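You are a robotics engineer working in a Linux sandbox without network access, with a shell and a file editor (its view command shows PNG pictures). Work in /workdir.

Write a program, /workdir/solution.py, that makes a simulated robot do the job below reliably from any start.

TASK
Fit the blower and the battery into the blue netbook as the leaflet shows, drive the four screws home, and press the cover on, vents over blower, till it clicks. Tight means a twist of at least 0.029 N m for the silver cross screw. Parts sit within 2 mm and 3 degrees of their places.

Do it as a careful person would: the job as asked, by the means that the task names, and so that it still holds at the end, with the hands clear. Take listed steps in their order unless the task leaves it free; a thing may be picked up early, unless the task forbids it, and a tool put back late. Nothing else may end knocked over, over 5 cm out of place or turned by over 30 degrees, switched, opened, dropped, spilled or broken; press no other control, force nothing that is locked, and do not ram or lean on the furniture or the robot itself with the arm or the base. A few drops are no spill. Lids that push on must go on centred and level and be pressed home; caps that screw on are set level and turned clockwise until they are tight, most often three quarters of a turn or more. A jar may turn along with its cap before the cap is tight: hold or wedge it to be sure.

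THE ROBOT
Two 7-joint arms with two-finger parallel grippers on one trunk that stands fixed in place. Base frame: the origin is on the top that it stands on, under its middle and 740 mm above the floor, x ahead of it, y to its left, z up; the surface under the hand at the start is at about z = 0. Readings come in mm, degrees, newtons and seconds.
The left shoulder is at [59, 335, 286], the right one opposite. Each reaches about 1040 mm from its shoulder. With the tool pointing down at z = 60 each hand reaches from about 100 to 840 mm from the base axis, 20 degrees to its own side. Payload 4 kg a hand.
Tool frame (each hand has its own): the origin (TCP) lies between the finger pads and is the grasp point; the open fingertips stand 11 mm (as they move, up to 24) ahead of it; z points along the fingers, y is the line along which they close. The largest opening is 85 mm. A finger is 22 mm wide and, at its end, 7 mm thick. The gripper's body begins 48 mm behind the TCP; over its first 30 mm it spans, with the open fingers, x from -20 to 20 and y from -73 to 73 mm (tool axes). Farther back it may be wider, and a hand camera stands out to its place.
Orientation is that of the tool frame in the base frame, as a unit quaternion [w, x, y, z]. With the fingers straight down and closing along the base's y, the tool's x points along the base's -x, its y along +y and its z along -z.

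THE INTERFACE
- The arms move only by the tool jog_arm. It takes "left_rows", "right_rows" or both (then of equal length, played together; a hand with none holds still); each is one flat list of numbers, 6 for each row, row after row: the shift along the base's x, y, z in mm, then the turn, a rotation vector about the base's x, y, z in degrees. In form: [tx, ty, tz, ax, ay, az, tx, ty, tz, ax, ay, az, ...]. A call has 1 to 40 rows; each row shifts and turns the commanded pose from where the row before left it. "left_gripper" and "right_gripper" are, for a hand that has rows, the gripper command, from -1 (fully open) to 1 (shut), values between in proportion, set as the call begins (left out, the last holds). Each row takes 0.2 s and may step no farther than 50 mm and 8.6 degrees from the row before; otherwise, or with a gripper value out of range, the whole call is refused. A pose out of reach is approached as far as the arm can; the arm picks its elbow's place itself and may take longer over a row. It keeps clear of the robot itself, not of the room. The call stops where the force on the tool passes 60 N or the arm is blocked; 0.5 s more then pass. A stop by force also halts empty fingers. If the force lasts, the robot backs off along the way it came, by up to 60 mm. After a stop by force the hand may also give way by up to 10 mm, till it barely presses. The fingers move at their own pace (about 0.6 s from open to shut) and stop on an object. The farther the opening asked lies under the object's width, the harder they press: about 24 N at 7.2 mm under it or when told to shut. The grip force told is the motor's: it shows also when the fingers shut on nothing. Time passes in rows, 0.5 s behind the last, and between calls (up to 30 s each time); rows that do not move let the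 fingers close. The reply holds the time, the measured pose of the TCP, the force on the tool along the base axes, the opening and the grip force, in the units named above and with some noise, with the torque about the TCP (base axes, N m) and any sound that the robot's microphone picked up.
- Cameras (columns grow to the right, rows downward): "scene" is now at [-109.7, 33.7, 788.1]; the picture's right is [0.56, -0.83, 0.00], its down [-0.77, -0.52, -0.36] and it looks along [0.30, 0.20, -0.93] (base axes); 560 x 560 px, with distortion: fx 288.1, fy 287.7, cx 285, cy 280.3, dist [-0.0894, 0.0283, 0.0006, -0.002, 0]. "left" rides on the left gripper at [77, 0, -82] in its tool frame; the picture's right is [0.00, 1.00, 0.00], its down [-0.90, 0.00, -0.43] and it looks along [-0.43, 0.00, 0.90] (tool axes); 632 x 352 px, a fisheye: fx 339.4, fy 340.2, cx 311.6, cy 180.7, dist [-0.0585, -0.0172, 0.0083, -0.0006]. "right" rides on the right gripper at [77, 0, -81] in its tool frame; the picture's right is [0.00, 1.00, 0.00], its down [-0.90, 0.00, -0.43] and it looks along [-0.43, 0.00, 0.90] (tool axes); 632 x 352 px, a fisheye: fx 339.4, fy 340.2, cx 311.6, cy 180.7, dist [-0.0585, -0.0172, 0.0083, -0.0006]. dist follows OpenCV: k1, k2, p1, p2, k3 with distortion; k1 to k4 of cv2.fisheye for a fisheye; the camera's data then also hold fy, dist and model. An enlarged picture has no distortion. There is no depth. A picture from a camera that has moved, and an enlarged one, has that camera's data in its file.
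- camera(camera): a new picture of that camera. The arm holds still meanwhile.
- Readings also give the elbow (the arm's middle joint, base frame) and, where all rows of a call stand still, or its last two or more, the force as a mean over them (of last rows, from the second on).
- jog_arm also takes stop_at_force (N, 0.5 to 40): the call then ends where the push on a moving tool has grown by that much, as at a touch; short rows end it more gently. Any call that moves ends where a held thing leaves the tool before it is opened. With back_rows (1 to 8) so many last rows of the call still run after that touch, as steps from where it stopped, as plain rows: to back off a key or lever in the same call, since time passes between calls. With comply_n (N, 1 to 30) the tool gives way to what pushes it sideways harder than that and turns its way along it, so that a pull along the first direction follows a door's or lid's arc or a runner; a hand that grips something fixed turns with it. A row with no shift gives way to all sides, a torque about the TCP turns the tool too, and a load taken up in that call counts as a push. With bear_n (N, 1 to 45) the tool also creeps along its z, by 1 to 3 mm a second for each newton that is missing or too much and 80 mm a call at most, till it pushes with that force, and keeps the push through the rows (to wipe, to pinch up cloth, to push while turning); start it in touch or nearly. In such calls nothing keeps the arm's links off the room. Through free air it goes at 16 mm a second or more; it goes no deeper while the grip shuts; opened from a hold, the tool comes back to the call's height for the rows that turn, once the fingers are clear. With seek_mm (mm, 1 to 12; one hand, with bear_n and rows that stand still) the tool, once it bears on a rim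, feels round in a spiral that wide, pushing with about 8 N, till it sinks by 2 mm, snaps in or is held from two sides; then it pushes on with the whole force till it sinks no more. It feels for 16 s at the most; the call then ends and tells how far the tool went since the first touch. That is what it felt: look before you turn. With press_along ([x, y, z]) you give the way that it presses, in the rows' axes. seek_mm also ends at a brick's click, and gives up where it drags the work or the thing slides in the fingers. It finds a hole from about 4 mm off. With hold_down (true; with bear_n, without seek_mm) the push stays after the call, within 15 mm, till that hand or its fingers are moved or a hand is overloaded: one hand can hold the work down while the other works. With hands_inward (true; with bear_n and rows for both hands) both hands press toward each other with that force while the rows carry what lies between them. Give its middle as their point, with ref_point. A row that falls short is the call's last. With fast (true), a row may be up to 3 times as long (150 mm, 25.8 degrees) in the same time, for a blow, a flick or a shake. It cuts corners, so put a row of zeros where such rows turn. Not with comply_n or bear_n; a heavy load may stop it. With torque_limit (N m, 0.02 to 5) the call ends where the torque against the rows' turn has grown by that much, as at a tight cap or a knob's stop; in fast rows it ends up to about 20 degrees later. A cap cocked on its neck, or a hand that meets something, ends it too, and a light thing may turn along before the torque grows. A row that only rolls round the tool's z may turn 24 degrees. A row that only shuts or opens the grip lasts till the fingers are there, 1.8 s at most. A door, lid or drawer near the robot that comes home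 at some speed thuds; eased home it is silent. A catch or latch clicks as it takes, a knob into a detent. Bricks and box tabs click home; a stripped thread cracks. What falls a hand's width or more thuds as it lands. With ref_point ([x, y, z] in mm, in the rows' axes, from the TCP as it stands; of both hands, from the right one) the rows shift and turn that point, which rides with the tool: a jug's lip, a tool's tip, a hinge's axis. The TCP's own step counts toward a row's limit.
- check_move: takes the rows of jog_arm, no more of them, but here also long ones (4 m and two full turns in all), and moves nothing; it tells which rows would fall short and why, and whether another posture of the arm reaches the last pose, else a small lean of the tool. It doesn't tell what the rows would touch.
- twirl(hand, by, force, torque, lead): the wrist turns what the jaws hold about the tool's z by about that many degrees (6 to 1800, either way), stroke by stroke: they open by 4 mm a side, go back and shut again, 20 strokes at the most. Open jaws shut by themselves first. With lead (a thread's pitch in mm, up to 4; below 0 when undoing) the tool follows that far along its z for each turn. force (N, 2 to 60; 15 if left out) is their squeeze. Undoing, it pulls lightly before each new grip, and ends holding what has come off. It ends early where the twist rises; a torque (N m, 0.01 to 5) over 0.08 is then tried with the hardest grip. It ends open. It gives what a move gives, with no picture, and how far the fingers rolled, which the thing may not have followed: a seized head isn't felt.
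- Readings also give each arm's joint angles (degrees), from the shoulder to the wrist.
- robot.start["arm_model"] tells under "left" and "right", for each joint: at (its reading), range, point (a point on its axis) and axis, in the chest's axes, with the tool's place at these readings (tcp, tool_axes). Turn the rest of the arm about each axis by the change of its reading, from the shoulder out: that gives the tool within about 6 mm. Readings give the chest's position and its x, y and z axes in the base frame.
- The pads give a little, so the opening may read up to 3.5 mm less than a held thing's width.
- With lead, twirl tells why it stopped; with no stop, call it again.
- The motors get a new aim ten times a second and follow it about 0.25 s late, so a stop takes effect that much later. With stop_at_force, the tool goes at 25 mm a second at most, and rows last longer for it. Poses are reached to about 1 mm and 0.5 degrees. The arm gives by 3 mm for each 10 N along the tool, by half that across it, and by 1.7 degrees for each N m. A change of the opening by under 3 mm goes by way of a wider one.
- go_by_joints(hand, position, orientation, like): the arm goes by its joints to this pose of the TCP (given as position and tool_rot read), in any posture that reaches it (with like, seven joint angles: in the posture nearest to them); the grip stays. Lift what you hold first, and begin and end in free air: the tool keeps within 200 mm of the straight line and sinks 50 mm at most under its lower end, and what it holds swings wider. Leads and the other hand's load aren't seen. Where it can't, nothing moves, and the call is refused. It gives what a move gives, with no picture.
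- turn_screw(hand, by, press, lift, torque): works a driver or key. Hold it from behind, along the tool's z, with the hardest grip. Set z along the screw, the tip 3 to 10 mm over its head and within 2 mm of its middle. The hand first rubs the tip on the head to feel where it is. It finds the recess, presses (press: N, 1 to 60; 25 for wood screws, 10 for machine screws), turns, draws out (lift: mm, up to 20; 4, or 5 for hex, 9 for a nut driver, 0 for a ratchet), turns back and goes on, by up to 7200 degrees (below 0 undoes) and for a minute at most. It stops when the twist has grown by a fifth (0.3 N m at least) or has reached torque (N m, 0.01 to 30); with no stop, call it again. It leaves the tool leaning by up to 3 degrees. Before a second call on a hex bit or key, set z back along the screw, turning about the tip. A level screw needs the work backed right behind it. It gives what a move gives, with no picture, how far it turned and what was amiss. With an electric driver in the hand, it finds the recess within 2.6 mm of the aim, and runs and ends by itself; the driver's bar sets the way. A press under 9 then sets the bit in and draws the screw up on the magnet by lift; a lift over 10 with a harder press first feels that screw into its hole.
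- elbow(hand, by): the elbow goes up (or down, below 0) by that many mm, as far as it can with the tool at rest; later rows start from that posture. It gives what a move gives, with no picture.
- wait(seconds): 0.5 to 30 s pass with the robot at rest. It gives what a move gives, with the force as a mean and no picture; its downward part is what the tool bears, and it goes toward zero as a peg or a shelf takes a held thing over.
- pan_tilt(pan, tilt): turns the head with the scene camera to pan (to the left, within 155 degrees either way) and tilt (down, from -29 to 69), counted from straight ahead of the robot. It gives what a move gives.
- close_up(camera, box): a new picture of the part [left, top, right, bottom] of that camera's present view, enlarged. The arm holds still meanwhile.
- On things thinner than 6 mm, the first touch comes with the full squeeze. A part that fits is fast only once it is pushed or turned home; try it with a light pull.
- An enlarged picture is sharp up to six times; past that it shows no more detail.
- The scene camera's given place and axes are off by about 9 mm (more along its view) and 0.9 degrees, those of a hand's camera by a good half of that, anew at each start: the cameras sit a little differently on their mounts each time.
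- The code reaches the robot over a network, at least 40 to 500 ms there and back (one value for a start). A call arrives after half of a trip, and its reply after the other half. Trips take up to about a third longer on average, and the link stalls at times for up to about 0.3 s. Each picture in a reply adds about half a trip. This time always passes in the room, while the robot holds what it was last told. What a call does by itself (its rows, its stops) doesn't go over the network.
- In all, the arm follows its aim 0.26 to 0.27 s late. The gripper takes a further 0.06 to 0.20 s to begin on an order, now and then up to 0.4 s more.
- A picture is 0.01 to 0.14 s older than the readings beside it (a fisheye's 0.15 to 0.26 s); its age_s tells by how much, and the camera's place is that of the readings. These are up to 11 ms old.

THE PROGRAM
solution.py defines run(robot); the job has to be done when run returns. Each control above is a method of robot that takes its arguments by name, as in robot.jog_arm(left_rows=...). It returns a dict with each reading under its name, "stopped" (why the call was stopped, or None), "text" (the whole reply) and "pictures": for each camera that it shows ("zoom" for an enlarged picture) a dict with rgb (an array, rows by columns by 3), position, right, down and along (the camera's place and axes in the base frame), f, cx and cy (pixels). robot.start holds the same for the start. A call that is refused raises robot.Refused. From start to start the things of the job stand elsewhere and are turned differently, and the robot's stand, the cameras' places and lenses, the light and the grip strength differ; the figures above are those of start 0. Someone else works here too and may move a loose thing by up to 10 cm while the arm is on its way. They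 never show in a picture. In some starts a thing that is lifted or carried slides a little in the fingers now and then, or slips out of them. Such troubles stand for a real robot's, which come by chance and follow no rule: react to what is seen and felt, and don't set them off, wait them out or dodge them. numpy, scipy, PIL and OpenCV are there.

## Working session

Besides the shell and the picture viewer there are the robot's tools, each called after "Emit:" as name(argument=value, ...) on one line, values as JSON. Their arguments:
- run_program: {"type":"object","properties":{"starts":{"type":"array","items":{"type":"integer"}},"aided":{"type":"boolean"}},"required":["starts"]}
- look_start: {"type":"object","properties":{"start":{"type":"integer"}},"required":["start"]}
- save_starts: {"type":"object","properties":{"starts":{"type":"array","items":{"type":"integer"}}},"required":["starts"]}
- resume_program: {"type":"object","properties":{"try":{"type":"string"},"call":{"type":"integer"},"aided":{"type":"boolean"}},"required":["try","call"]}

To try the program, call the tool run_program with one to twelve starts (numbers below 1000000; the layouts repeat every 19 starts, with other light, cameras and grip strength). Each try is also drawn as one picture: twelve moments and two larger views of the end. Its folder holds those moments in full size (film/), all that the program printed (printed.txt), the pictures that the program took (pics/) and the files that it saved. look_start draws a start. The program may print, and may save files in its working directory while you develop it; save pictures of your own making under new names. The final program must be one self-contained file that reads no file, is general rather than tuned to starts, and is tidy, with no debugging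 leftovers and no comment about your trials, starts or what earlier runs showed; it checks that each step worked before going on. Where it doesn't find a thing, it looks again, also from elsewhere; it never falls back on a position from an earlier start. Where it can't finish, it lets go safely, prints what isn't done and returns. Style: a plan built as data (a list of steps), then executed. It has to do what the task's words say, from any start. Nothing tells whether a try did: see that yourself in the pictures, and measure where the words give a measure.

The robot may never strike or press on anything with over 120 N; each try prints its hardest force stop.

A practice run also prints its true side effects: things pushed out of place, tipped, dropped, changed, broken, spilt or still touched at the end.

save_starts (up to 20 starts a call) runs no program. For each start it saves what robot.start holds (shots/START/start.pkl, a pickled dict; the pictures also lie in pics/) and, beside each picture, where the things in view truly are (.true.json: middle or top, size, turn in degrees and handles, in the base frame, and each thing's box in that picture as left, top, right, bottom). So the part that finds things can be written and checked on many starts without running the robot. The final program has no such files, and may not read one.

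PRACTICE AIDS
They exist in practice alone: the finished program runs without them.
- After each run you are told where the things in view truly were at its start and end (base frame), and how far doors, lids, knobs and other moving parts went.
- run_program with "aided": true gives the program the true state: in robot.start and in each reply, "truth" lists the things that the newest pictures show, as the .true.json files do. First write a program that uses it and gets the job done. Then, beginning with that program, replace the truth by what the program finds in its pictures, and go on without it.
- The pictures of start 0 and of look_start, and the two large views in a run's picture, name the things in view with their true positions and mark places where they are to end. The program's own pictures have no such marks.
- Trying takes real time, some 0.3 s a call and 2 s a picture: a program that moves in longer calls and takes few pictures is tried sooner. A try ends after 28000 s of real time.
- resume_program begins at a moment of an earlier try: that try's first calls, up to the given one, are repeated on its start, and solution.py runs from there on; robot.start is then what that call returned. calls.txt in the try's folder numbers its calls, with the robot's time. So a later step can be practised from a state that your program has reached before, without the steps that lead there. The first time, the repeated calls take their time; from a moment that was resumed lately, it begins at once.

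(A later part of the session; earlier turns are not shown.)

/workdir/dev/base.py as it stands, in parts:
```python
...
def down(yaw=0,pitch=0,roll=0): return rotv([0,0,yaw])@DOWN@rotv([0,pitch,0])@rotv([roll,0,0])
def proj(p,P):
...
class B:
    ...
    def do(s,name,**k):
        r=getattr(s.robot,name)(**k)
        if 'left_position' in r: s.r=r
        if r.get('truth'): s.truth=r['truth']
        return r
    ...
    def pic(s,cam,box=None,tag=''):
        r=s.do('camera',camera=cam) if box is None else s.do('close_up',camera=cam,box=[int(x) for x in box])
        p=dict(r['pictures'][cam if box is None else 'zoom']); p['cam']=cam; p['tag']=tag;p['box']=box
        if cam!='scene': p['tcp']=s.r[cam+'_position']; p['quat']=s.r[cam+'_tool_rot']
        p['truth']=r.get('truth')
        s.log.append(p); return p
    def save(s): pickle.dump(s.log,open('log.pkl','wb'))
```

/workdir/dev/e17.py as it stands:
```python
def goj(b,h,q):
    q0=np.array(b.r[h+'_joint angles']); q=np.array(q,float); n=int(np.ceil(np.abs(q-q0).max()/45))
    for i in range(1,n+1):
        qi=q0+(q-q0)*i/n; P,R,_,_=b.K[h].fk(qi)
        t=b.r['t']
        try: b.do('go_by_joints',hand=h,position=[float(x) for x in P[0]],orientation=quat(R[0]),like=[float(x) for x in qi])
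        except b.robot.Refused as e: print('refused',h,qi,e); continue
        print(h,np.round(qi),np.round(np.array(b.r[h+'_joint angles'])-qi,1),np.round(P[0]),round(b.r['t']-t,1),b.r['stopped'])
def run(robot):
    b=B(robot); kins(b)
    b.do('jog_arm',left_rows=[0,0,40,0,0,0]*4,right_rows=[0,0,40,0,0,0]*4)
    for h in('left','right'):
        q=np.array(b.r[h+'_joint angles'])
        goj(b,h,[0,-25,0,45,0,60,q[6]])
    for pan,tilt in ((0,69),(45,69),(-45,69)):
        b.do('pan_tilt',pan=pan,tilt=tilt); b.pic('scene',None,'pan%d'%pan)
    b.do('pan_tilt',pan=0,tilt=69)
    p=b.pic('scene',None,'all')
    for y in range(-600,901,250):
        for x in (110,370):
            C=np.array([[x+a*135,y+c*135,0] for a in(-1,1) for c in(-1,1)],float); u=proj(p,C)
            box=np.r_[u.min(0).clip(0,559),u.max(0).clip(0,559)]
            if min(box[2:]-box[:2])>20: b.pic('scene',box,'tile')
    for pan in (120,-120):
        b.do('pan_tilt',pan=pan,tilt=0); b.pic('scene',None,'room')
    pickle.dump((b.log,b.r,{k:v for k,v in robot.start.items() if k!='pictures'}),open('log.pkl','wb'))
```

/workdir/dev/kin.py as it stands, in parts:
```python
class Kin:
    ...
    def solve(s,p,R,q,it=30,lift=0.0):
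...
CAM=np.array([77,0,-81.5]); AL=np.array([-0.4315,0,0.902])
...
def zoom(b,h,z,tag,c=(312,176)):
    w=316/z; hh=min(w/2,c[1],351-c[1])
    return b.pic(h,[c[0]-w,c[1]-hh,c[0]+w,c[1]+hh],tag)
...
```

Emit:
run_program(starts=[0,4,6,13], aided=true)

```text
start 0: the program ran to its end; ended at 40 s after 30 calls; force stops 0; side effects: none; picture: runs/023_start0/film.png
truly, at the start (base frame, mm): netbook blower middle [326.0, -134.0, 4.0], turned -74.0 degrees; flat netbook battery middle [306.0, -5.0, 17.0], turned 3.0 degrees; silver cross screw middle [131.0, 125.0, 6.0], turned 73.0 degrees; silver cross screw middle [77.0, -204.0, 6.0], turned -126.0 degrees; silver cross screw middle [241.0, -81.0, 6.0], turned 109.0 degrees; silver cross screw middle [116.0, -67.0, 6.0], turned 140.0 degrees; blue netbook cover middle [177.0, 556.0, 23.0], turned 115.0 degrees; green cross screwdriver middle [488.0, -17.0, 70.0], turned -120.0 degrees; battery rest middle [306.0, -12.0, 6.0], turned 3.0 degrees; screwdriver foot middle [487.0, -17.0, 20.0], turned -120.0 degrees; blue netbook middle [285.0, 200.0, 13.0], turned -90.0 degrees; leaflet middle [579.0, 266.0, 133.0], turned -91.0 degrees; screw rail middle [200.0, -135.0, 9.0], turned -90.0 degrees
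truly, at the end (base frame, mm): flat netbook battery middle [306.0, -5.0, 17.0], turned 3.0 degrees; blue netbook cover middle [177.0, 556.0, 23.0], turned 115.0 degrees
left [   0.  -25.    0.   45.    0.   60. -144.] [-2.2  0.3  0.4 -0.6 -2.8  0.7  1.1] [ 295.  329. 1016.] 3.1 None
right [ 25.   1.  -1.  46.   0.  83. 129.] [ 5.4 -0.1  5.6  0.2 -0.3 -0.   0.4] [ 486. -126.  721.] 2.4 None
right [  0. -25.   0.  45.   0.  60. 129.] [ 1.7  0.2 -0.8 -0.3  3.   0.4 -1.4] [ 295. -329. 1016.] 2.4 None

start 4: the program ran to its end; ended at 26 s after 31 calls; force stops 0; side effects: none; picture: runs/023_start4/film.png
truly, at the start (base frame, mm): netbook blower middle [253.0, -38.0, 4.0], turned -118.0 degrees; flat netbook battery middle [253.0, 126.0, 17.0], turned 2.0 degrees; silver cross screw middle [100.0, -38.0, 6.0], turned 155.0 degrees; silver cross screw middle [5.0, 183.0, 6.0], turned 79.0 degrees; silver cross screw middle [241.0, -38.0, 14.0], turned 20.0 degrees; silver cross screw middle [245.0, 34.0, 6.0], turned 67.0 degrees; blue netbook cover middle [169.0, 724.0, 22.0], turned 150.0 degrees; green cross screwdriver middle [348.0, 27.0, 70.0], turned -92.0 degrees; screwdriver foot middle [347.0, 27.0, 20.0], turned -92.0 degrees; battery rest middle [253.0, 119.0, 6.0], turned 2.0 degrees; screw rail middle [150.0, 15.0, 9.0], turned -90.0 degrees; leaflet middle [532.0, 298.0, 133.0], turned -88.0 degrees; new case fan middle [170.0, -150.0, 5.0], turned -90.0 degrees; blue netbook middle [235.0, 350.0, 13.0], turned -90.0 degrees; leaflet middle [429.0, -350.0, 133.0], turned -90.0 degrees; mini computer lid middle [215.0, -320.0, 63.0], turned -90.0 degrees
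truly, at the end (base frame, mm): netbook blower middle [253.0, -38.0, 4.0], turned -118.0 degrees; flat netbook battery middle [253.0, 126.0, 17.0], turned 2.0 degrees; silver cross screw middle [100.0, -38.0, 6.0], turned 155.0 degrees; silver cross screw middle [5.0, 183.0, 6.0], turned 79.0 degrees; silver cross screw middle [241.0, -38.0, 14.0], turned 20.0 degrees; silver cross screw middle [245.0, 34.0, 6.0], turned 67.0 degrees; blue netbook cover middle [169.0, 724.0, 22.0], turned 150.0 degrees
left [  -6.   -9.   13.   54.   -2.   85. -143.] [-1.   0.1 -0.7 -0.4 -0.4  0.3  0. ] [433. 464. 723.] 2.1 None
left [   0.  -25.    0.   45.    0.   60. -143.] [-1.8 -0.1  0.7  0.  -3.1  0.1  1.5] [ 294.  329. 1016.] 2.3 None
right [ 24.  -1.  -1.  50.   0.  81. 132.] [ 5.9  0.1  5.8 -0.5  0.2  0.5  0. ] [ 486. -137.  714.] 1.9 None
right [  0. -25.   0.  45.   0.  60. 132.] [ 1.5  0.1 -0.5 -0.2  2.2  0.3 -1.1] [ 294. -329. 1016.] 1.9 None

start 6: the program ran to its end; ended at 29 s after 31 calls; force stops 0; side effects: none; picture: runs/023_start6/film.png
truly, at the start (base frame, mm): netbook blower middle [243.0, -72.0, 4.0], turned -146.0 degrees; flat netbook battery middle [250.0, 78.0, 17.0], turned 0.0 degrees; silver cross screw middle [72.0, 105.0, 6.0], turned -47.0 degrees; silver cross screw middle [64.0, -89.0, 6.0], turned 179.0 degrees; silver cross screw middle [89.0, -116.0, 6.0], turned -48.0 degrees; silver cross screw middle [65.0, 218.0, 6.0], turned 98.0 degrees; blue netbook cover middle [105.0, 659.0, 22.0], turned 15.0 degrees; green cross screwdriver middle [336.0, -53.0, 70.0], turned -87.0 degrees; screwdriver foot middle [335.0, -53.0, 20.0], turned -87.0 degrees; battery rest middle [250.0, 71.0, 6.0], turned 0.0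 degrees; leaflet middle [512.0, 262.0, 133.0], turned -91.0 degrees; screw rail middle [150.0, -35.0, 9.0], turned -90.0 degrees; blue netbook middle [235.0, 300.0, 13.0], turned -90.0 degrees; cover rest middle [125.0, 582.0, 10.0], turned 116.0 degrees; new case fan middle [170.0, -200.0, 5.0], turned -90.0 degrees
truly, at the end (base frame, mm): flat netbook battery middle [250.0, 78.0, 17.0], turned 0.0 degrees; blue netbook cover middle [105.0, 659.0, 22.0], turned 15.0 degrees
left [ -17.   -1.    6.   51.   -2.   80. -136.] [-1.8  0.3 -1.6 -0.5 -0.2  0.5  0. ] [498. 502. 709.] 2.1 None
left [   0.  -25.    0.   45.    0.   60. -136.] [-0.9  0.3  0.5 -0.7 -1.7  0.8  0.8] [ 295.  328. 1016.] 1.9 None
right [ 24.   0.  -1.  50.   1.  80. 130.] [ 5.1 -0.3  5.4  0.3 -0.2 -0.   0.2] [ 493. -126.  709.] 2.2 None
right [  0. -25.   0.  45.   0.  60. 130.] [ 1.7  0.3 -0.2 -0.7  1.9  0.6 -0.8] [ 294. -329. 1016.] 2.0 None

start 13: the program ran to its end; ended at 25 s after 30 calls; force stops 0; side effects: none; picture: runs/023_start13/film.png
truly, at the start (base frame, mm): netbook blower middle [46.0, -99.0, 4.0], turned 17.0 degrees; flat netbook battery middle [240.0, -258.0, 17.0], turned 0.0 degrees; silver cross screw middle [221.0, -372.0, 6.0], turned 117.0 degrees; silver cross screw middle [66.0, -106.0, 14.0], turned -100.0 degrees; silver cross screw middle [194.0, -444.0, 6.0], turned -3.0 degrees; blue netbook cover middle [300.0, 289.0, 23.0], turned -153.0 degrees; green cross screwdriver middle [351.0, -342.0, 70.0], turned -92.0 degrees; leaflet middle [493.0, -153.0, 133.0], turned -90.0 degrees; blue netbook middle [235.0, -50.0, 13.0], turned -90.0 degrees; screwdriver foot middle [350.0, -342.0, 20.0], turned -92.0 degrees; cover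 rest middle [355.0, 231.0, 10.0], turned 105.0 degrees; leaflet middle [429.0, -750.0, 133.0], turned -90.0 degrees; battery rest middle [240.0, -265.0, 6.0], turned 0.0 degrees; new case fan middle [170.0, -550.0, 5.0], turned -90.0 degrees; screw rail middle [150.0, -385.0, 9.0], turned -90.0 degrees; mini computer lid middle [215.0, -720.0, 63.0], turned -90.0 degrees
truly, at the end (base frame, mm): netbook blower middle [46.0, -99.0, 4.0], turned 17.0 degrees; flat netbook battery middle [240.0, -258.0, 17.0], turned 0.0 degrees; silver cross screw middle [221.0, -372.0, 6.0], turned 117.0 degrees; silver cross screw middle [66.0, -106.0, 14.0], turned -100.0 degrees; silver cross screw middle [194.0, -444.0, 6.0], turned -3.0 degrees; blue netbook cover middle [300.0, 289.0, 23.0], turned -153.0 degrees
left [ 23.  -2.  -0.  54.   0.  78. 134.] [ 7.1  0.   6.6 -0.1  0.6  0.2 -0.4] [490. 145. 701.] 1.9 None
left [  0. -25.   0.  45.   0.  60. 134.] [ 1.7  0.1 -0.2 -0.1  2.   0.1 -0.7] [ 294.  329. 1016.] 1.9 None
right [   0.  -25.    0.   45.    0.   60. -156.] [-1.4  0.1  0.7 -0.4 -2.6  0.5  1.4] [ 294. -329. 1016.] 2.6 None
```

```bash
cd /workdir; ls runs | tail -4; cat runs/023*/printed.txt
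```

```text
023_start0
023_start13
023_start4
023_start6
left [   0.  -25.    0.   45.    0.   60. -144.] [-2.2  0.3  0.4 -0.6 -2.8  0.7  1.1] [ 295.  329. 1016.] 3.1 None
right [ 25.   1.  -1.  46.   0.  83. 129.] [ 5.4 -0.1  5.6  0.2 -0.3 -0.   0.4] [ 486. -126.  721.] 2.4 None
right [  0. -25.   0.  45.   0.  60. 129.] [ 1.7  0.2 -0.8 -0.3  3.   0.4 -1.4] [ 295. -329. 1016.] 2.4 None
left [ 23.  -2.  -0.  54.   0.  78. 134.] [ 7.1  0.   6.6 -0.1  0.6  0.2 -0.4] [490. 145. 701.] 1.9 None
left [  0. -25.   0.  45.   0.  60. 134.] [ 1.7  0.1 -0.2 -0.1  2.   0.1 -0.7] [ 294.  329. 1016.] 1.9 None
right [   0.  -25.    0.   45.    0.   60. -156.] [-1.4  0.1  0.7 -0.4 -2.6  0.5  1.4] [ 294. -329. 1016.] 2.6 None
left [  -6.   -9.   13.   54.   -2.   85. -143.] [-1.   0.1 -0.7 -0.4 -0.4  0.3  0. ] [433. 464. 723.] 2.1 None
left [   0.  -25.    0.   45.    0.   60. -143.] [-1.8 -0.1  0.7  0.  -3.1  0.1  1.5] [ 294.  329. 1016.] 2.3 None
right [ 24.  -1.  -1.  50.   0.  81. 132.] [ 5.9  0.1  5.8 -0.5  0.2  0.5  0. ] [ 486. -137.  714.] 1.9 None
right [  0. -25.   0.  45.   0.  60. 132.] [ 1.5  0.1 -0.5 -0.2  2.2  0.3 -1.1] [ 294. -329. 1016.] 1.9 None
left [ -17.   -1.    6.   51.   -2.   80. -136.] [-1.8  0.3 -1.6 -0.5 -0.2  0.5  0. ] [498. 502. 709.] 2.1 None
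left [   0.  -25.    0.   45.    0.   60. -136.] [-0.9  0.3  0.5 -0.7 -1.7  0.8  0.8] [ 295.  328. 1016.] 1.9 None
right [ 24.   0.  -1.  50.   1.  80. 130.] [ 5.1 -0.3  5.4  0.3 -0.2 -0.   0.2] [ 493. -126.  709.] 2.2 None
right [  0. -25.   0.  45.   0.  60. 130.] [ 1.7  0.3 -0.2 -0.7  1.9  0.6 -0.8] [ 294. -329. 1016.] 2.0 None
```

```bash
cd /workdir/dev; python3 - <<'EOF'
import pickle,numpy as np
from PIL import Image
W=Image.new('RGB',(560*4,560*2))
for r,s in enumerate((4,13)):
    L,_,_=pickle.load(open(f'../runs/023_start{s}/log.pkl','rb'))
    for k,p in enumerate([L[0],L[1],L[-2],L[-1]]):
        W.paste(Image.fromarray(p['rgb']),(560*k,560*r)); print(p['tag'],np.round(p['position']),p['f'])
W.resize((2000,1000)).save('/tmp/a.png')
EOF
sed -i "s/        print(h,np.round(qi).*//; s/    for pan in (120,-120):/    for pan in ():/" e17.py; cat base.py kin.py e17.py > ../solution.py
```

```text
pan0 [-100.   -0.  788.] 303.4
pan45 [-117.   43.  788.] 303.4
room [-212.   89.  900.] 303.4
room [-212.  -89.  900.] 303.4
pan0 [-99.  -0. 788.] 259.7
pan45 [-117.   43.  788.] 259.7
room [-212.   89.  900.] 259.7
room [-211.  -89.  900.] 259.7
```

View /tmp/a.png

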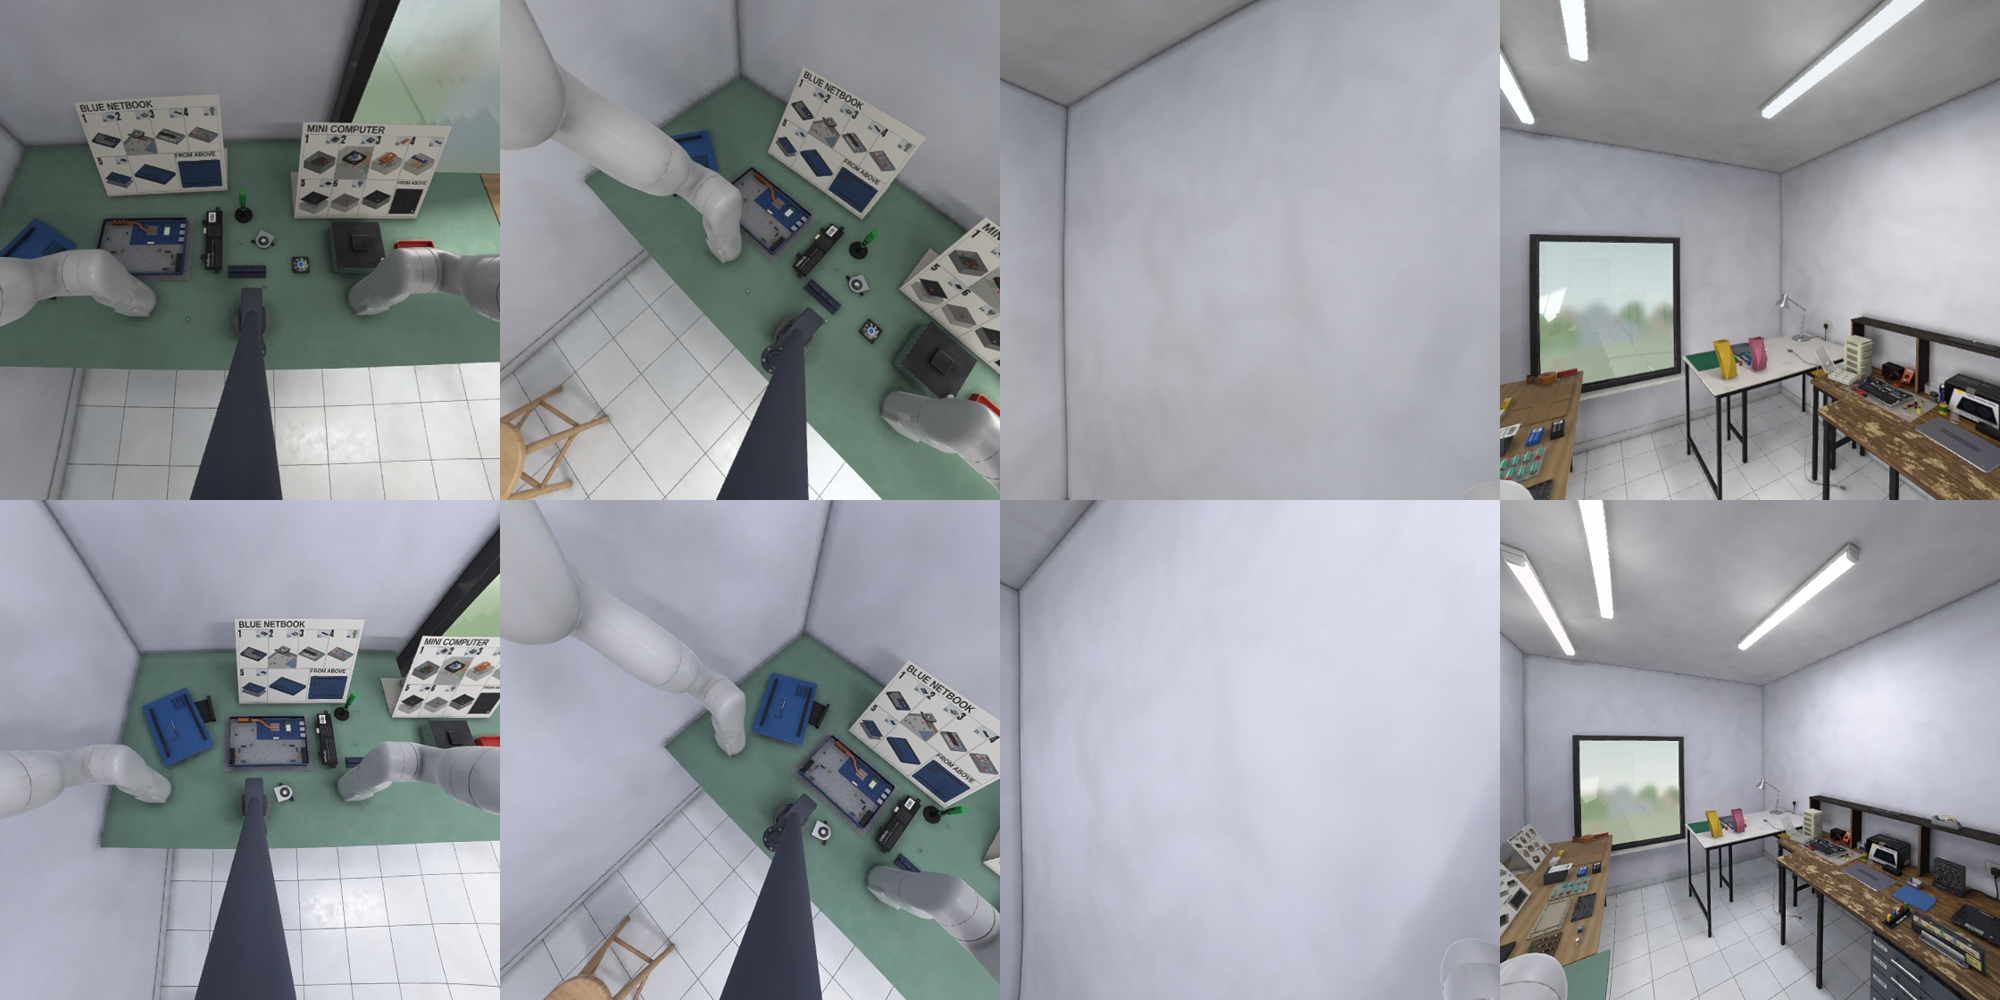

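Emit:
run_program(starts=[1,2,3,5,7,8,9,10,11,12,14,15], aided=true)

```text
start 1: the program ran to its end; ended at 31 s after 27 calls; force stops 0; side effects: none; picture: runs/024_start1/film.png
truly, at the start (base frame, mm): netbook blower middle [60.0, 217.0, 4.0], turned 99.0 degrees; flat netbook battery middle [290.0, 42.0, 17.0], turned 0.0 degrees; silver cross screw middle [288.0, -37.0, 6.0], turned -179.0 degrees; silver cross screw middle [431.0, -67.0, 6.0], turned 158.0 degrees; silver cross screw middle [293.0, -134.0, 6.0], turned -13.0 degrees; blue netbook cover middle [225.0, 583.0, 23.0], turned 99.0 degrees; leaflet middle [550.0, 171.0, 133.0], turned -88.0 degrees; green cross screwdriver middle [357.0, -46.0, 70.0], turned -91.0 degrees; screwdriver foot middle [356.0, -46.0, 20.0], turned -91.0 degrees; battery rest middle [290.0, 35.0, 6.0], turned 0.0 degrees; blue netbook middle [285.0, 250.0, 13.0], turned -90.0 degrees; screw rail middle [200.0, -85.0, 9.0], turned -90.0 degrees
truly, at the end (base frame, mm): netbook blower middle [60.0, 217.0, 4.0], turned 99.0 degrees; flat netbook battery middle [290.0, 42.0, 17.0], turned 0.0 degrees; silver cross screw middle [431.0, -67.0, 6.0], turned 158.0 degrees; blue netbook cover middle [225.0, 583.0, 23.0], turned 99.0 degrees

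start 2: the program ran to its end; ended at 19 s after 26 calls; force stops 0; side effects: none; picture: runs/024_start2/film.png
truly, at the start (base frame, mm): netbook blower middle [225.0, -68.0, 4.0], turned -92.0 degrees; flat netbook battery middle [222.0, 42.0, 17.0], turned -8.0 degrees; silver cross screw middle [93.0, 152.0, 6.0], turned -7.0 degrees; silver cross screw middle [-1.0, 182.0, 6.0], turned 128.0 degrees; silver cross screw middle [90.0, 190.0, 6.0], turned 1.0 degrees; silver cross screw middle [387.0, 0.0, 6.0], turned 149.0 degrees; blue netbook cover middle [198.0, 558.0, 23.0], turned -4.0 degrees; green cross screwdriver middle [333.0, -89.0, 70.0], turned -85.0 degrees; screwdriver foot middle [332.0, -89.0, 20.0], turned -85.0 degrees; battery rest middle [221.0, 35.0, 6.0], turned -8.0 degrees; leaflet middle [499.0, 293.0, 133.0], turned -93.0 degrees; cover rest middle [237.0, 556.0, 10.0], turned 68.0 degrees; blue netbook middle [235.0, 250.0, 13.0], turned -90.0 degrees; screw rail middle [150.0, -85.0, 9.0], turned -90.0 degrees
truly, at the end (base frame, mm): netbook blower middle [225.0, -68.0, 4.0], turned -92.0 degrees; flat netbook battery middle [222.0, 42.0, 17.0], turned -8.0 degrees; silver cross screw middle [93.0, 152.0, 6.0], turned -7.0 degrees; silver cross screw middle [90.0, 190.0, 6.0], turned 1.0 degrees; silver cross screw middle [387.0, 0.0, 6.0], turned 149.0 degrees; blue netbook cover middle [198.0, 558.0, 23.0], turned -4.0 degrees

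start 3: the program ran to its end; ended at 23 s after 27 calls; force stops 0; side effects: none; picture: runs/024_start3/film.png
truly, at the start (base frame, mm): netbook blower middle [315.0, -371.0, 4.0], turned 19.0 degrees; flat netbook battery middle [242.0, -154.0, 17.0], turned -2.0 degrees; silver cross screw middle [78.0, -205.0, 6.0], turned -175.0 degrees; silver cross screw middle [100.0, -46.0, 6.0], turned 157.0 degrees; silver cross screw middle [206.0, -261.0, 6.0], turned 149.0 degrees; blue netbook cover middle [371.0, 415.0, 23.0], turned 71.0 degrees; leaflet middle [521.0, 10.0, 133.0], turned -80.0 degrees; green cross screwdriver middle [322.0, -265.0, 70.0], turned -113.0 degrees; screwdriver foot middle [322.0, -265.0, 20.0], turned -113.0 degrees; blue netbook middle [235.0, 50.0, 13.0], turned -90.0 degrees; leaflet middle [429.0, -650.0, 133.0], turned -90.0 degrees; screw rail middle [150.0, -285.0, 9.0], turned -90.0 degrees; new case fan middle [170.0, -450.0, 5.0], turned -90.0 degrees; mini computer lid middle [215.0, -620.0, 63.0], turned -90.0 degrees
truly, at the end (base frame, mm): netbook blower middle [315.0, -371.0, 4.0], turned 19.0 degrees; flat netbook battery middle [242.0, -154.0, 17.0], turned -2.0 degrees; silver cross screw middle [206.0, -261.0, 6.0], turned 149.0 degrees; blue netbook cover middle [371.0, 415.0, 23.0], turned 71.0 degrees

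start 5: the program ran to its end; ended at 21 s after 27 calls; force stops 0; side effects: none; picture: runs/024_start5/film.png
truly, at the start (base frame, mm): netbook blower middle [249.0, -165.0, 4.0], turned -70.0 degrees; flat netbook battery middle [240.0, -58.0, 17.0], turned 0.0 degrees; silver cross screw middle [29.0, 121.0, 6.0], turned 33.0 degrees; silver cross screw middle [79.0, -38.0, 6.0], turned 59.0 degrees; silver cross screw middle [193.0, -168.0, 6.0], turned 29.0 degrees; silver cross screw middle [229.0, -154.0, 14.0], turned 153.0 degrees; blue netbook cover middle [216.0, 556.0, 21.0], turned 10.0 degrees; green cross screwdriver middle [362.0, -186.0, 70.0], turned -65.0 degrees; leaflet middle [521.0, 226.0, 133.0], turned -88.0 degrees; battery rest middle [240.0, -65.0, 6.0], turned 0.0 degrees; blue netbook middle [235.0, 150.0, 13.0], turned -90.0 degrees; screwdriver foot middle [361.0, -186.0, 20.0], turned -65.0 degrees; screw rail middle [150.0, -185.0, 9.0], turned -90.0 degrees; cover rest middle [190.0, 509.0, 10.0], turned 99.0 degrees
truly, at the end (base frame, mm): netbook blower middle [249.0, -165.0, 4.0], turned -70.0 degrees; flat netbook battery middle [240.0, -58.0, 17.0], turned 0.0 degrees; blue netbook cover middle [216.0, 556.0, 21.0], turned 10.0 degrees

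start 7: the program ran to its end; ended at 18 s after 27 calls; force stops 0; side effects: none; picture: runs/024_start7/film.png
truly, at the start (base frame, mm): netbook blower middle [274.0, -61.0, 4.0], turned -69.0 degrees; flat netbook battery middle [292.0, 101.0, 17.0], turned 3.0 degrees; silver cross screw middle [148.0, -191.0, 6.0], turned -155.0 degrees; silver cross screw middle [138.0, 288.0, 6.0], turned 70.0 degrees; silver cross screw middle [157.0, 255.0, 6.0], turned 145.0 degrees; silver cross screw middle [263.0, 37.0, 6.0], turned 92.0 degrees; blue netbook cover middle [150.0, 629.0, 23.0], turned 58.0 degrees; green cross screwdriver middle [382.0, -16.0, 70.0], turned -91.0 degrees; screwdriver foot middle [381.0, -16.0, 20.0], turned -91.0 degrees; battery rest middle [292.0, 94.0, 6.0], turned 3.0 degrees; screw rail middle [200.0, -35.0, 9.0], turned -90.0 degrees; leaflet middle [543.0, 325.0, 133.0], turned -93.0 degrees; new case fan middle [220.0, -200.0, 5.0], turned -90.0 degrees; blue netbook middle [285.0, 300.0, 13.0], turned -90.0 degrees; mini computer lid middle [265.0, -370.0, 63.0], turned -90.0 degrees
truly, at the end (base frame, mm): netbook blower middle [274.0, -61.0, 4.0], turned -69.0 degrees; flat netbook battery middle [292.0, 101.0, 17.0], turned 3.0 degrees; silver cross screw middle [138.0, 288.0, 6.0], turned 70.0 degrees; silver cross screw middle [157.0, 255.0, 6.0], turned 145.0 degrees; silver cross screw middle [263.0, 37.0, 6.0], turned 92.0 degrees; blue netbook cover middle [150.0, 629.0, 23.0], turned 58.0 degrees

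start 8: the program ran to its end; ended at 20 s after 27 calls; force stops 0; side effects: none; picture: runs/024_start8/film.png
truly, at the start (base frame, mm): netbook blower middle [319.0, -76.0, 4.0], turned -86.0 degrees; flat netbook battery middle [288.0, 90.0, 17.0], turned -2.0 degrees; silver cross screw middle [418.0, -94.0, 6.0], turned 48.0 degrees; silver cross screw middle [147.0, 110.0, 6.0], turned -129.0 degrees; blue netbook cover middle [212.0, 687.0, 23.0], turned 86.0 degrees; green cross screwdriver middle [485.0, -5.0, 70.0], turned -120.0 degrees; screwdriver foot middle [484.0, -5.0, 20.0], turned -120.0 degrees; leaflet middle [567.0, 349.0, 133.0], turned -101.0 degrees; battery rest middle [287.0, 83.0, 6.0], turned -2.0 degrees; blue netbook middle [285.0, 300.0, 13.0], turned -90.0 degrees; screw rail middle [200.0, -35.0, 9.0], turned -90.0 degrees
truly, at the end (base frame, mm): netbook blower middle [319.0, -76.0, 4.0], turned -86.0 degrees; flat netbook battery middle [288.0, 90.0, 17.0], turned -2.0 degrees; silver cross screw middle [418.0, -94.0, 6.0], turned 48.0 degrees; blue netbook cover middle [212.0, 687.0, 23.0], turned 86.0 degrees

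start 9: the program ran to its end; ended at 20 s after 27 calls; force stops 0; side effects: none; picture: runs/024_start9/film.png
truly, at the start (base frame, mm): netbook blower middle [332.0, -416.0, 4.0], turned -170.0 degrees; flat netbook battery middle [290.0, -208.0, 17.0], turned 0.0 degrees; silver cross screw middle [293.0, -290.0, 6.0], turned 127.0 degrees; silver cross screw middle [348.0, -266.0, 6.0], turned -69.0 degrees; silver cross screw middle [219.0, -442.0, 6.0], turned -132.0 degrees; blue netbook cover middle [317.0, 408.0, 22.0], turned -33.0 degrees; green cross screwdriver middle [384.0, -334.0, 70.0], turned -86.0 degrees; leaflet middle [536.0, -69.0, 133.0], turned -92.0 degrees; screwdriver foot middle [383.0, -334.0, 20.0], turned -86.0 degrees; leaflet middle [479.0, -700.0, 133.0], turned -90.0 degrees; battery rest middle [290.0, -215.0, 6.0], turned 0.0 degrees; new case fan middle [220.0, -500.0, 5.0], turned -90.0 degrees; screw rail middle [200.0, -335.0, 9.0], turned -90.0 degrees; mini computer lid middle [265.0, -670.0, 63.0], turned -90.0 degrees; blue netbook middle [285.0, 0.0, 13.0], turned -90.0 degrees; mini computer middle [265.0, -670.0, 29.0], turned -90.0 degrees
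truly, at the end (base frame, mm): netbook blower middle [332.0, -416.0, 4.0], turned -170.0 degrees; flat netbook battery middle [290.0, -208.0, 17.0], turned 0.0 degrees; silver cross screw middle [293.0, -290.0, 6.0], turned 127.0 degrees; silver cross screw middle [348.0, -266.0, 6.0], turned -69.0 degrees; blue netbook cover middle [317.0, 408.0, 22.0], turned -33.0 degrees

start 10: the program ran to its end; ended at 22 s after 26 calls; force stops 0; side effects: none; picture: runs/024_start10/film.png
truly, at the start (base frame, mm): netbook blower middle [280.0, -166.0, 4.0], turned -112.0 degrees; flat netbook battery middle [310.0, -14.0, 17.0], turned -2.0 degrees; silver cross screw middle [140.0, -233.0, 6.0], turned -142.0 degrees; silver cross screw middle [145.0, 137.0, 6.0], turned -123.0 degrees; blue netbook cover middle [288.0, 483.0, 22.0], turned -167.0 degrees; green cross screwdriver middle [392.0, -143.0, 70.0], turned -73.0 degrees; screwdriver foot middle [391.0, -143.0, 20.0], turned -73.0 degrees; leaflet middle [583.0, 167.0, 133.0], turned -96.0 degrees; battery rest middle [310.0, -21.0, 6.0], turned -2.0 degrees; screw rail middle [200.0, -135.0, 9.0], turned -90.0 degrees; blue netbook middle [285.0, 200.0, 13.0], turned -90.0 degrees; cover rest middle [320.0, 551.0, 10.0], turned 101.0 degrees; new case fan middle [220.0, -300.0, 5.0], turned -90.0 degrees; leaflet middle [479.0, -500.0, 133.0], turned -90.0 degrees
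truly, at the end (base frame, mm): netbook blower middle [280.0, -166.0, 4.0], turned -112.0 degrees; flat netbook battery middle [310.0, -14.0, 17.0], turned -2.0 degrees; silver cross screw middle [145.0, 137.0, 6.0], turned -123.0 degrees; blue netbook cover middle [288.0, 483.0, 22.0], turned -167.0 degrees

start 11: the program ran to its end; ended at 25 s after 27 calls; force stops 0; side effects: none; picture: runs/024_start11/film.png
truly, at the start (base frame, mm): netbook blower middle [236.0, -112.0, 4.0], turned 178.0 degrees; flat netbook battery middle [220.0, -21.0, 17.0], turned -2.0 degrees; silver cross screw middle [307.0, -189.0, 6.0], turned 29.0 degrees; silver cross screw middle [97.0, 78.0, 6.0], turned -174.0 degrees; silver cross screw middle [225.0, -190.0, 6.0], turned -124.0 degrees; silver cross screw middle [259.0, -194.0, 6.0], turned 154.0 degrees; blue netbook cover middle [284.0, 574.0, 23.0], turned 74.0 degrees; green cross screwdriver middle [403.0, -119.0, 70.0], turned -113.0 degrees; leaflet middle [482.0, 154.0, 133.0], turned -86.0 degrees; screwdriver foot middle [403.0, -119.0, 20.0], turned -113.0 degrees; battery rest middle [220.0, -28.0, 6.0], turned -2.0 degrees; blue netbook middle [235.0, 200.0, 13.0], turned -90.0 degrees; screw rail middle [150.0, -135.0, 9.0], turned -90.0 degrees; new case fan middle [170.0, -300.0, 5.0], turned -90.0 degrees
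truly, at the end (base frame, mm): netbook blower middle [236.0, -112.0, 4.0], turned 178.0 degrees; flat netbook battery middle [220.0, -21.0, 17.0], turned -2.0 degrees; silver cross screw middle [307.0, -189.0, 6.0], turned 29.0 degrees; silver cross screw middle [97.0, 78.0, 6.0], turned -174.0 degrees; silver cross screw middle [225.0, -190.0, 6.0], turned -124.0 degrees; silver cross screw middle [259.0, -194.0, 6.0], turned 154.0 degrees; blue netbook cover middle [284.0, 574.0, 23.0], turned 74.0 degrees

start 12: the program ran to its end; ended at 27 s after 27 calls; force stops 0; side effects: none; picture: runs/024_start12/film.png
truly, at the start (base frame, mm): netbook blower middle [280.0, -200.0, 4.0], turned 124.0 degrees; flat netbook battery middle [271.0, -13.0, 17.0], turned -2.0 degrees; silver cross screw middle [100.0, 222.0, 6.0], turned 160.0 degrees; silver cross screw middle [144.0, 178.0, 6.0], turned -16.0 degrees; silver cross screw middle [220.0, -222.0, 6.0], turned -88.0 degrees; silver cross screw middle [251.0, -116.0, 6.0], turned 134.0 degrees; blue netbook cover middle [260.0, 551.0, 23.0], turned 142.0 degrees; green cross screwdriver middle [379.0, -148.0, 70.0], turned -110.0 degrees; leaflet middle [547.0, 128.0, 133.0], turned -84.0 degrees; battery rest middle [271.0, -20.0, 6.0], turned -2.0 degrees; cover rest middle [266.0, 475.0, 10.0], turned 78.0 degrees; screwdriver foot middle [379.0, -148.0, 20.0], turned -110.0 degrees; screw rail middle [200.0, -135.0, 9.0], turned -90.0 degrees; blue netbook middle [285.0, 200.0, 13.0], turned -90.0 degrees
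truly, at the end (base frame, mm): netbook blower middle [280.0, -200.0, 4.0], turned 124.0 degrees; flat netbook battery middle [271.0, -13.0, 17.0], turned -2.0 degrees; silver cross screw middle [100.0, 222.0, 6.0], turned 160.0 degrees; silver cross screw middle [144.0, 178.0, 6.0], turned -16.0 degrees; silver cross screw middle [251.0, -116.0, 6.0], turned 134.0 degrees; blue netbook cover middle [260.0, 551.0, 23.0], turned 142.0 degrees

start 14: the program ran to its end; ended at 27 s after 26 calls; force stops 0; side effects: none; picture: runs/024_start14/film.png
truly, at the start (base frame, mm): netbook blower middle [99.0, 207.0, 4.0], turned -108.0 degrees; flat netbook battery middle [301.0, -16.0, 17.0], turned 1.0 degrees; silver cross screw middle [116.0, -124.0, 6.0], turned 141.0 degrees; silver cross screw middle [138.0, -73.0, 6.0], turned 162.0 degrees; silver cross screw middle [126.0, 103.0, 6.0], turned 89.0 degrees; blue netbook cover middle [240.0, 584.0, 23.0], turned 24.0 degrees; green cross screwdriver middle [312.0, -106.0, 70.0], turned -88.0 degrees; cover rest middle [265.0, 519.0, 10.0], turned 87.0 degrees; leaflet middle [560.0, 124.0, 133.0], turned -84.0 degrees; battery rest middle [301.0, -23.0, 6.0], turned 1.0 degrees; screwdriver foot middle [311.0, -106.0, 20.0], turned -88.0 degrees; blue netbook middle [285.0, 200.0, 13.0], turned -90.0 degrees; screw rail middle [200.0, -135.0, 9.0], turned -90.0 degrees
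truly, at the end (base frame, mm): netbook blower middle [99.0, 207.0, 4.0], turned -108.0 degrees; flat netbook battery middle [301.0, -16.0, 17.0], turned 1.0 degrees; silver cross screw middle [138.0, -73.0, 6.0], turned 162.0 degrees; silver cross screw middle [126.0, 103.0, 6.0], turned 89.0 degrees; blue netbook cover middle [240.0, 584.0, 23.0], turned 24.0 degrees

start 15: the program ran to its end; ended at 20 s after 27 calls; force stops 0; side effects: none; picture: runs/024_start15/film.png
truly, at the start (base frame, mm): netbook blower middle [241.0, 69.0, 4.0], turned 56.0 degrees; flat netbook battery middle [238.0, 230.0, 17.0], turned -1.0 degrees; silver cross screw middle [104.0, 154.0, 6.0], turned 103.0 degrees; silver cross screw middle [8.0, 451.0, 6.0], turned -10.0 degrees; silver cross screw middle [229.0, 139.0, 6.0], turned -122.0 degrees; silver cross screw middle [21.0, 231.0, 6.0], turned 95.0 degrees; blue netbook cover middle [99.0, 770.0, 22.0], turned -154.0 degrees; green cross screwdriver middle [381.0, 130.0, 70.0], turned -103.0 degrees; screwdriver foot middle [380.0, 130.0, 20.0], turned -103.0 degrees; leaflet middle [514.0, 465.0, 133.0], turned -87.0 degrees; leaflet middle [429.0, -250.0, 133.0], turned -90.0 degrees; new case fan middle [170.0, -50.0, 5.0], turned -90.0 degrees; mini computer lid middle [215.0, -220.0, 63.0], turned -90.0 degrees; screw rail middle [150.0, 115.0, 9.0], turned -90.0 degrees; battery rest middle [238.0, 223.0, 6.0], turned -1.0 degrees; mini computer middle [215.0, -220.0, 29.0], turned -90.0 degrees
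truly, at the end (base frame, mm): netbook blower middle [241.0, 69.0, 4.0], turned 56.0 degrees; flat netbook battery middle [238.0, 230.0, 17.0], turned -1.0 degrees; silver cross screw middle [104.0, 154.0, 6.0], turned 103.0 degrees; silver cross screw middle [8.0, 451.0, 6.0], turned -10.0 degrees; silver cross screw middle [229.0, 139.0, 6.0], turned -122.0 degrees; blue netbook cover middle [99.0, 770.0, 22.0], turned -154.0 degrees
```

```bash
cd /workdir/dev; cp e17.py e18.py; python3 - <<'EOF'
s=open('e18.py').read()
s=s.replace("    pickle.dump((b.log","""    def aim(h,c,t):
        a=np.array(t,float)-c; a/=np.linalg.norm(a); r=np.cross(a,[0,0,1.]); r/=np.linalg.norm(r); d=np.cross(a,r)
        R=np.stack([r,d,a],1)@np.stack([[0,1,0],np.cross(AL,[0,1,0]),AL],1).T
        q,ok,_=b.K[h].solve(c-R@CAM,R,[[0,40,0,60,0,100,0],[0,40,0,60,60,100,0],[0,40,0,60,-60,100,0],[-30,40,0,60,60,100,90],[30,40,0,60,-60,100,-90]])
        ok&=np.abs(q[:,5])<116
        print(np.round(q),ok)
        if ok.any(): goj(b,h,q[ok][0]); b.do('wait',seconds=0.5); zoom(b,h,1.1,'body')
    if b.r['t']>0 and robot.start['left_position'][1]>450 and robot.start['left_position'][1]<460:
        aim('left',np.array([250,450,560.]),[-50,0,350])
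        aim('left',np.array([330,330,450.]),[0,-100,200])
        goj(b,'left',[0,-25,0,45,0,60,0])
        for yaw in (0,90):
            q,ok,_=b.K['right'].solve(np.array([330,-100,420.]),down(yaw+180),[[40,10,0,90,0,70,0]]); goj(b,'right',q[0])
            p=b.pic('scene',None,'hand'); u=proj(p,np.array([330,-100,550.])); b.pic('scene',np.r_[u-150,u+150].clip(0,559),'hand')
            aim('left',np.array([330,330,560.]),[330,-100,540])
            b.log[-1]['other']=(b.r['right_position'],b.r['right_tool_rot'])
    pickle.dump((b.log""")
open('e18.py','w').write(s)
EOF
cat base.py kin.py e18.py > ../solution.py
```

```text
(no output)
```

Emit:
run_program(starts=[16,17,18], aided=true)

```text
start 16: the program ran to its end; ended at 87 s after 59 calls; force stops 0; side effects: none; picture: runs/025_start16/film.png
truly, at the start (base frame, mm): netbook blower middle [238.0, 30.0, 4.0], turned -90.0 degrees; flat netbook battery middle [256.0, 136.0, 17.0], turned 1.0 degrees; silver cross screw middle [272.0, -25.0, 6.0], turned 26.0 degrees; silver cross screw middle [86.0, -129.0, 6.0], turned 19.0 degrees; silver cross screw middle [112.0, 93.0, 6.0], turned 154.0 degrees; silver cross screw middle [243.0, 18.0, 14.0], turned 37.0 degrees; blue netbook cover middle [197.0, 723.0, 23.0], turned -133.0 degrees; green cross screwdriver middle [353.0, 35.0, 70.0], turned -118.0 degrees; leaflet middle [526.0, 353.0, 133.0], turned -83.0 degrees; screwdriver foot middle [353.0, 36.0, 20.0], turned -118.0 degrees; battery rest middle [256.0, 129.0, 6.0], turned 1.0 degrees; blue netbook middle [235.0, 350.0, 13.0], turned -90.0 degrees; screw rail middle [150.0, 15.0, 9.0], turned -90.0 degrees; cover rest middle [217.0, 660.0, 10.0], turned 113.0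 degrees; new case fan middle [170.0, -150.0, 5.0], turned -90.0 degrees
truly, at the end (base frame, mm): netbook blower middle [238.0, 30.0, 4.0], turned -90.0 degrees; flat netbook battery middle [256.0, 136.0, 17.0], turned 1.0 degrees; silver cross screw middle [272.0, -25.0, 6.0], turned 26.0 degrees; silver cross screw middle [112.0, 93.0, 6.0], turned 154.0 degrees; silver cross screw middle [243.0, 18.0, 14.0], turned 37.0 degrees; blue netbook cover middle [197.0, 723.0, 23.0], turned -133.0 degrees; green cross screwdriver middle [353.0, 35.0, 70.0], turned -118.0 degrees; leaflet middle [526.0, 353.0, 133.0], turned -83.0 degrees; leaflet middle [429.0, -350.0, 133.0], turned -90.0 degrees; screwdriver foot middle [353.0, 36.0, 20.0], turned -118.0 degrees; mini computer lid middle [215.0, -320.0, 63.0], turned -90.0 degrees; new case fan middle [170.0, -150.0, 5.0], turned -90.0 degrees; battery rest middle [256.0, 129.0, 6.0], turned 1.0 degrees
[[ -55.   28.  -16.  101.  -25.  141.  153.]
 [   2.   52.   84.  103.   27.  141. -106.]
 [ -56.   28.  -17.  101.  -25.  141.  153.]
 [ -60.   29.  -23.  101.  -27.  140.  149.]
 [ -25.   28.   28.  102.  -10.  148. -175.]] [False False False False False]
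[[-43.  41. -28. 105. -33. 113. 144.]
 [ 21.  74.  91. 107.  12. 146. -95.]
 [-37.  39. -19. 105. -34. 117. 150.]
 [-41.  41. -26. 105. -34. 114. 146.]
 [ -3.  40.  31. 106. -32. 133. 179.]] [ True False False  True False]
[[-28.  23.   8. 127. -72. 129. 150.]
 [ 19.  68. 100. 128.  67. 154. -52.]
 [-36.  23.  -2. 127. -72. 126. 149.]
 [-61.  28. -35. 126. -71. 111. 143.]
 [-18.  24.  21. 127. -71. 135. 152.]] [False False False  True False]
refused left [-60.63634087  28.1971579  -35.47114826 125.71407251 -71.25238032
 110.8239282  143.10686063] it found no way there; nothing moved
[[-28.  23.   8. 127. -72. 129. 150.]
 [ 19.  68. 100. 128.  67. 154. -52.]
 [-36.  23.  -2. 127. -72. 126. 149.]
 [-61.  28. -35. 126. -71. 111. 143.]
 [-18.  24.  21. 127. -71. 135. 152.]] [False False False  True False]
refused left [-60.63634087  28.1971579  -35.47114826 125.71407251 -71.25238032
 110.8239282  143.10686063] it found no way there; nothing moved

start 17: the program ran to its end; ended at 23 s after 27 calls; force stops 0; side effects: none; picture: runs/025_start17/film.png
truly, at the start (base frame, mm): netbook blower middle [382.0, -161.0, 4.0], turned 108.0 degrees; flat netbook battery middle [290.0, 42.0, 17.0], turned 0.0 degrees; silver cross screw middle [121.0, -11.0, 6.0], turned -66.0 degrees; silver cross screw middle [144.0, -78.0, 6.0], turned -15.0 degrees; silver cross screw middle [283.0, -131.0, 6.0], turned 136.0 degrees; silver cross screw middle [123.0, 216.0, 6.0], turned 19.0 degrees; blue netbook cover middle [179.0, 594.0, 23.0], turned 75.0 degrees; green cross screwdriver middle [333.0, -49.0, 70.0], turned -70.0 degrees; screwdriver foot middle [332.0, -49.0, 20.0], turned -70.0 degrees; battery rest middle [290.0, 35.0, 6.0], turned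 0.0 degrees; leaflet middle [534.0, 178.0, 133.0], turned -88.0 degrees; screw rail middle [200.0, -85.0, 9.0], turned -90.0 degrees; blue netbook middle [285.0, 250.0, 13.0], turned -90.0 degrees; new case fan middle [220.0, -250.0, 5.0], turned -90.0 degrees; cover rest middle [148.0, 553.0, 10.0], turned 63.0 degrees
truly, at the end (base frame, mm): netbook blower middle [382.0, -161.0, 4.0], turned 108.0 degrees; flat netbook battery middle [290.0, 42.0, 17.0], turned 0.0 degrees; silver cross screw middle [121.0, -11.0, 6.0], turned -66.0 degrees; silver cross screw middle [144.0, -78.0, 6.0], turned -15.0 degrees; silver cross screw middle [283.0, -131.0, 6.0], turned 136.0 degrees; silver cross screw middle [123.0, 216.0, 6.0], turned 19.0 degrees; blue netbook cover middle [179.0, 594.0, 23.0], turned 75.0 degrees

start 18: the program ran to its end; ended at 19 s after 27 calls; force stops 0; side effects: none; picture: runs/025_start18/film.png
truly, at the start (base frame, mm): netbook blower middle [241.0, -64.0, 4.0], turned 42.0 degrees; flat netbook battery middle [240.0, 142.0, 17.0], turned 0.0 degrees; silver cross screw middle [230.0, -155.0, 6.0], turned -109.0 degrees; silver cross screw middle [196.0, 26.0, 6.0], turned 102.0 degrees; blue netbook cover middle [86.0, 682.0, 21.0], turned 180.0 degrees; green cross screwdriver middle [441.0, 132.0, 70.0], turned -77.0 degrees; screwdriver foot middle [440.0, 132.0, 20.0], turned -77.0 degrees; leaflet middle [518.0, 455.0, 133.0], turned -99.0 degrees; battery rest middle [240.0, 135.0, 6.0], turned 0.0 degrees; cover rest middle [159.0, 612.0, 10.0], turned 91.0 degrees; screw rail middle [150.0, 15.0, 9.0], turned -90.0 degrees; blue netbook middle [235.0, 350.0, 13.0], turned -90.0 degrees
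truly, at the end (base frame, mm): netbook blower middle [241.0, -64.0, 4.0], turned 42.0 degrees; flat netbook battery middle [240.0, 142.0, 17.0], turned 0.0 degrees; blue netbook cover middle [86.0, 682.0, 21.0], turned 180.0 degrees
```

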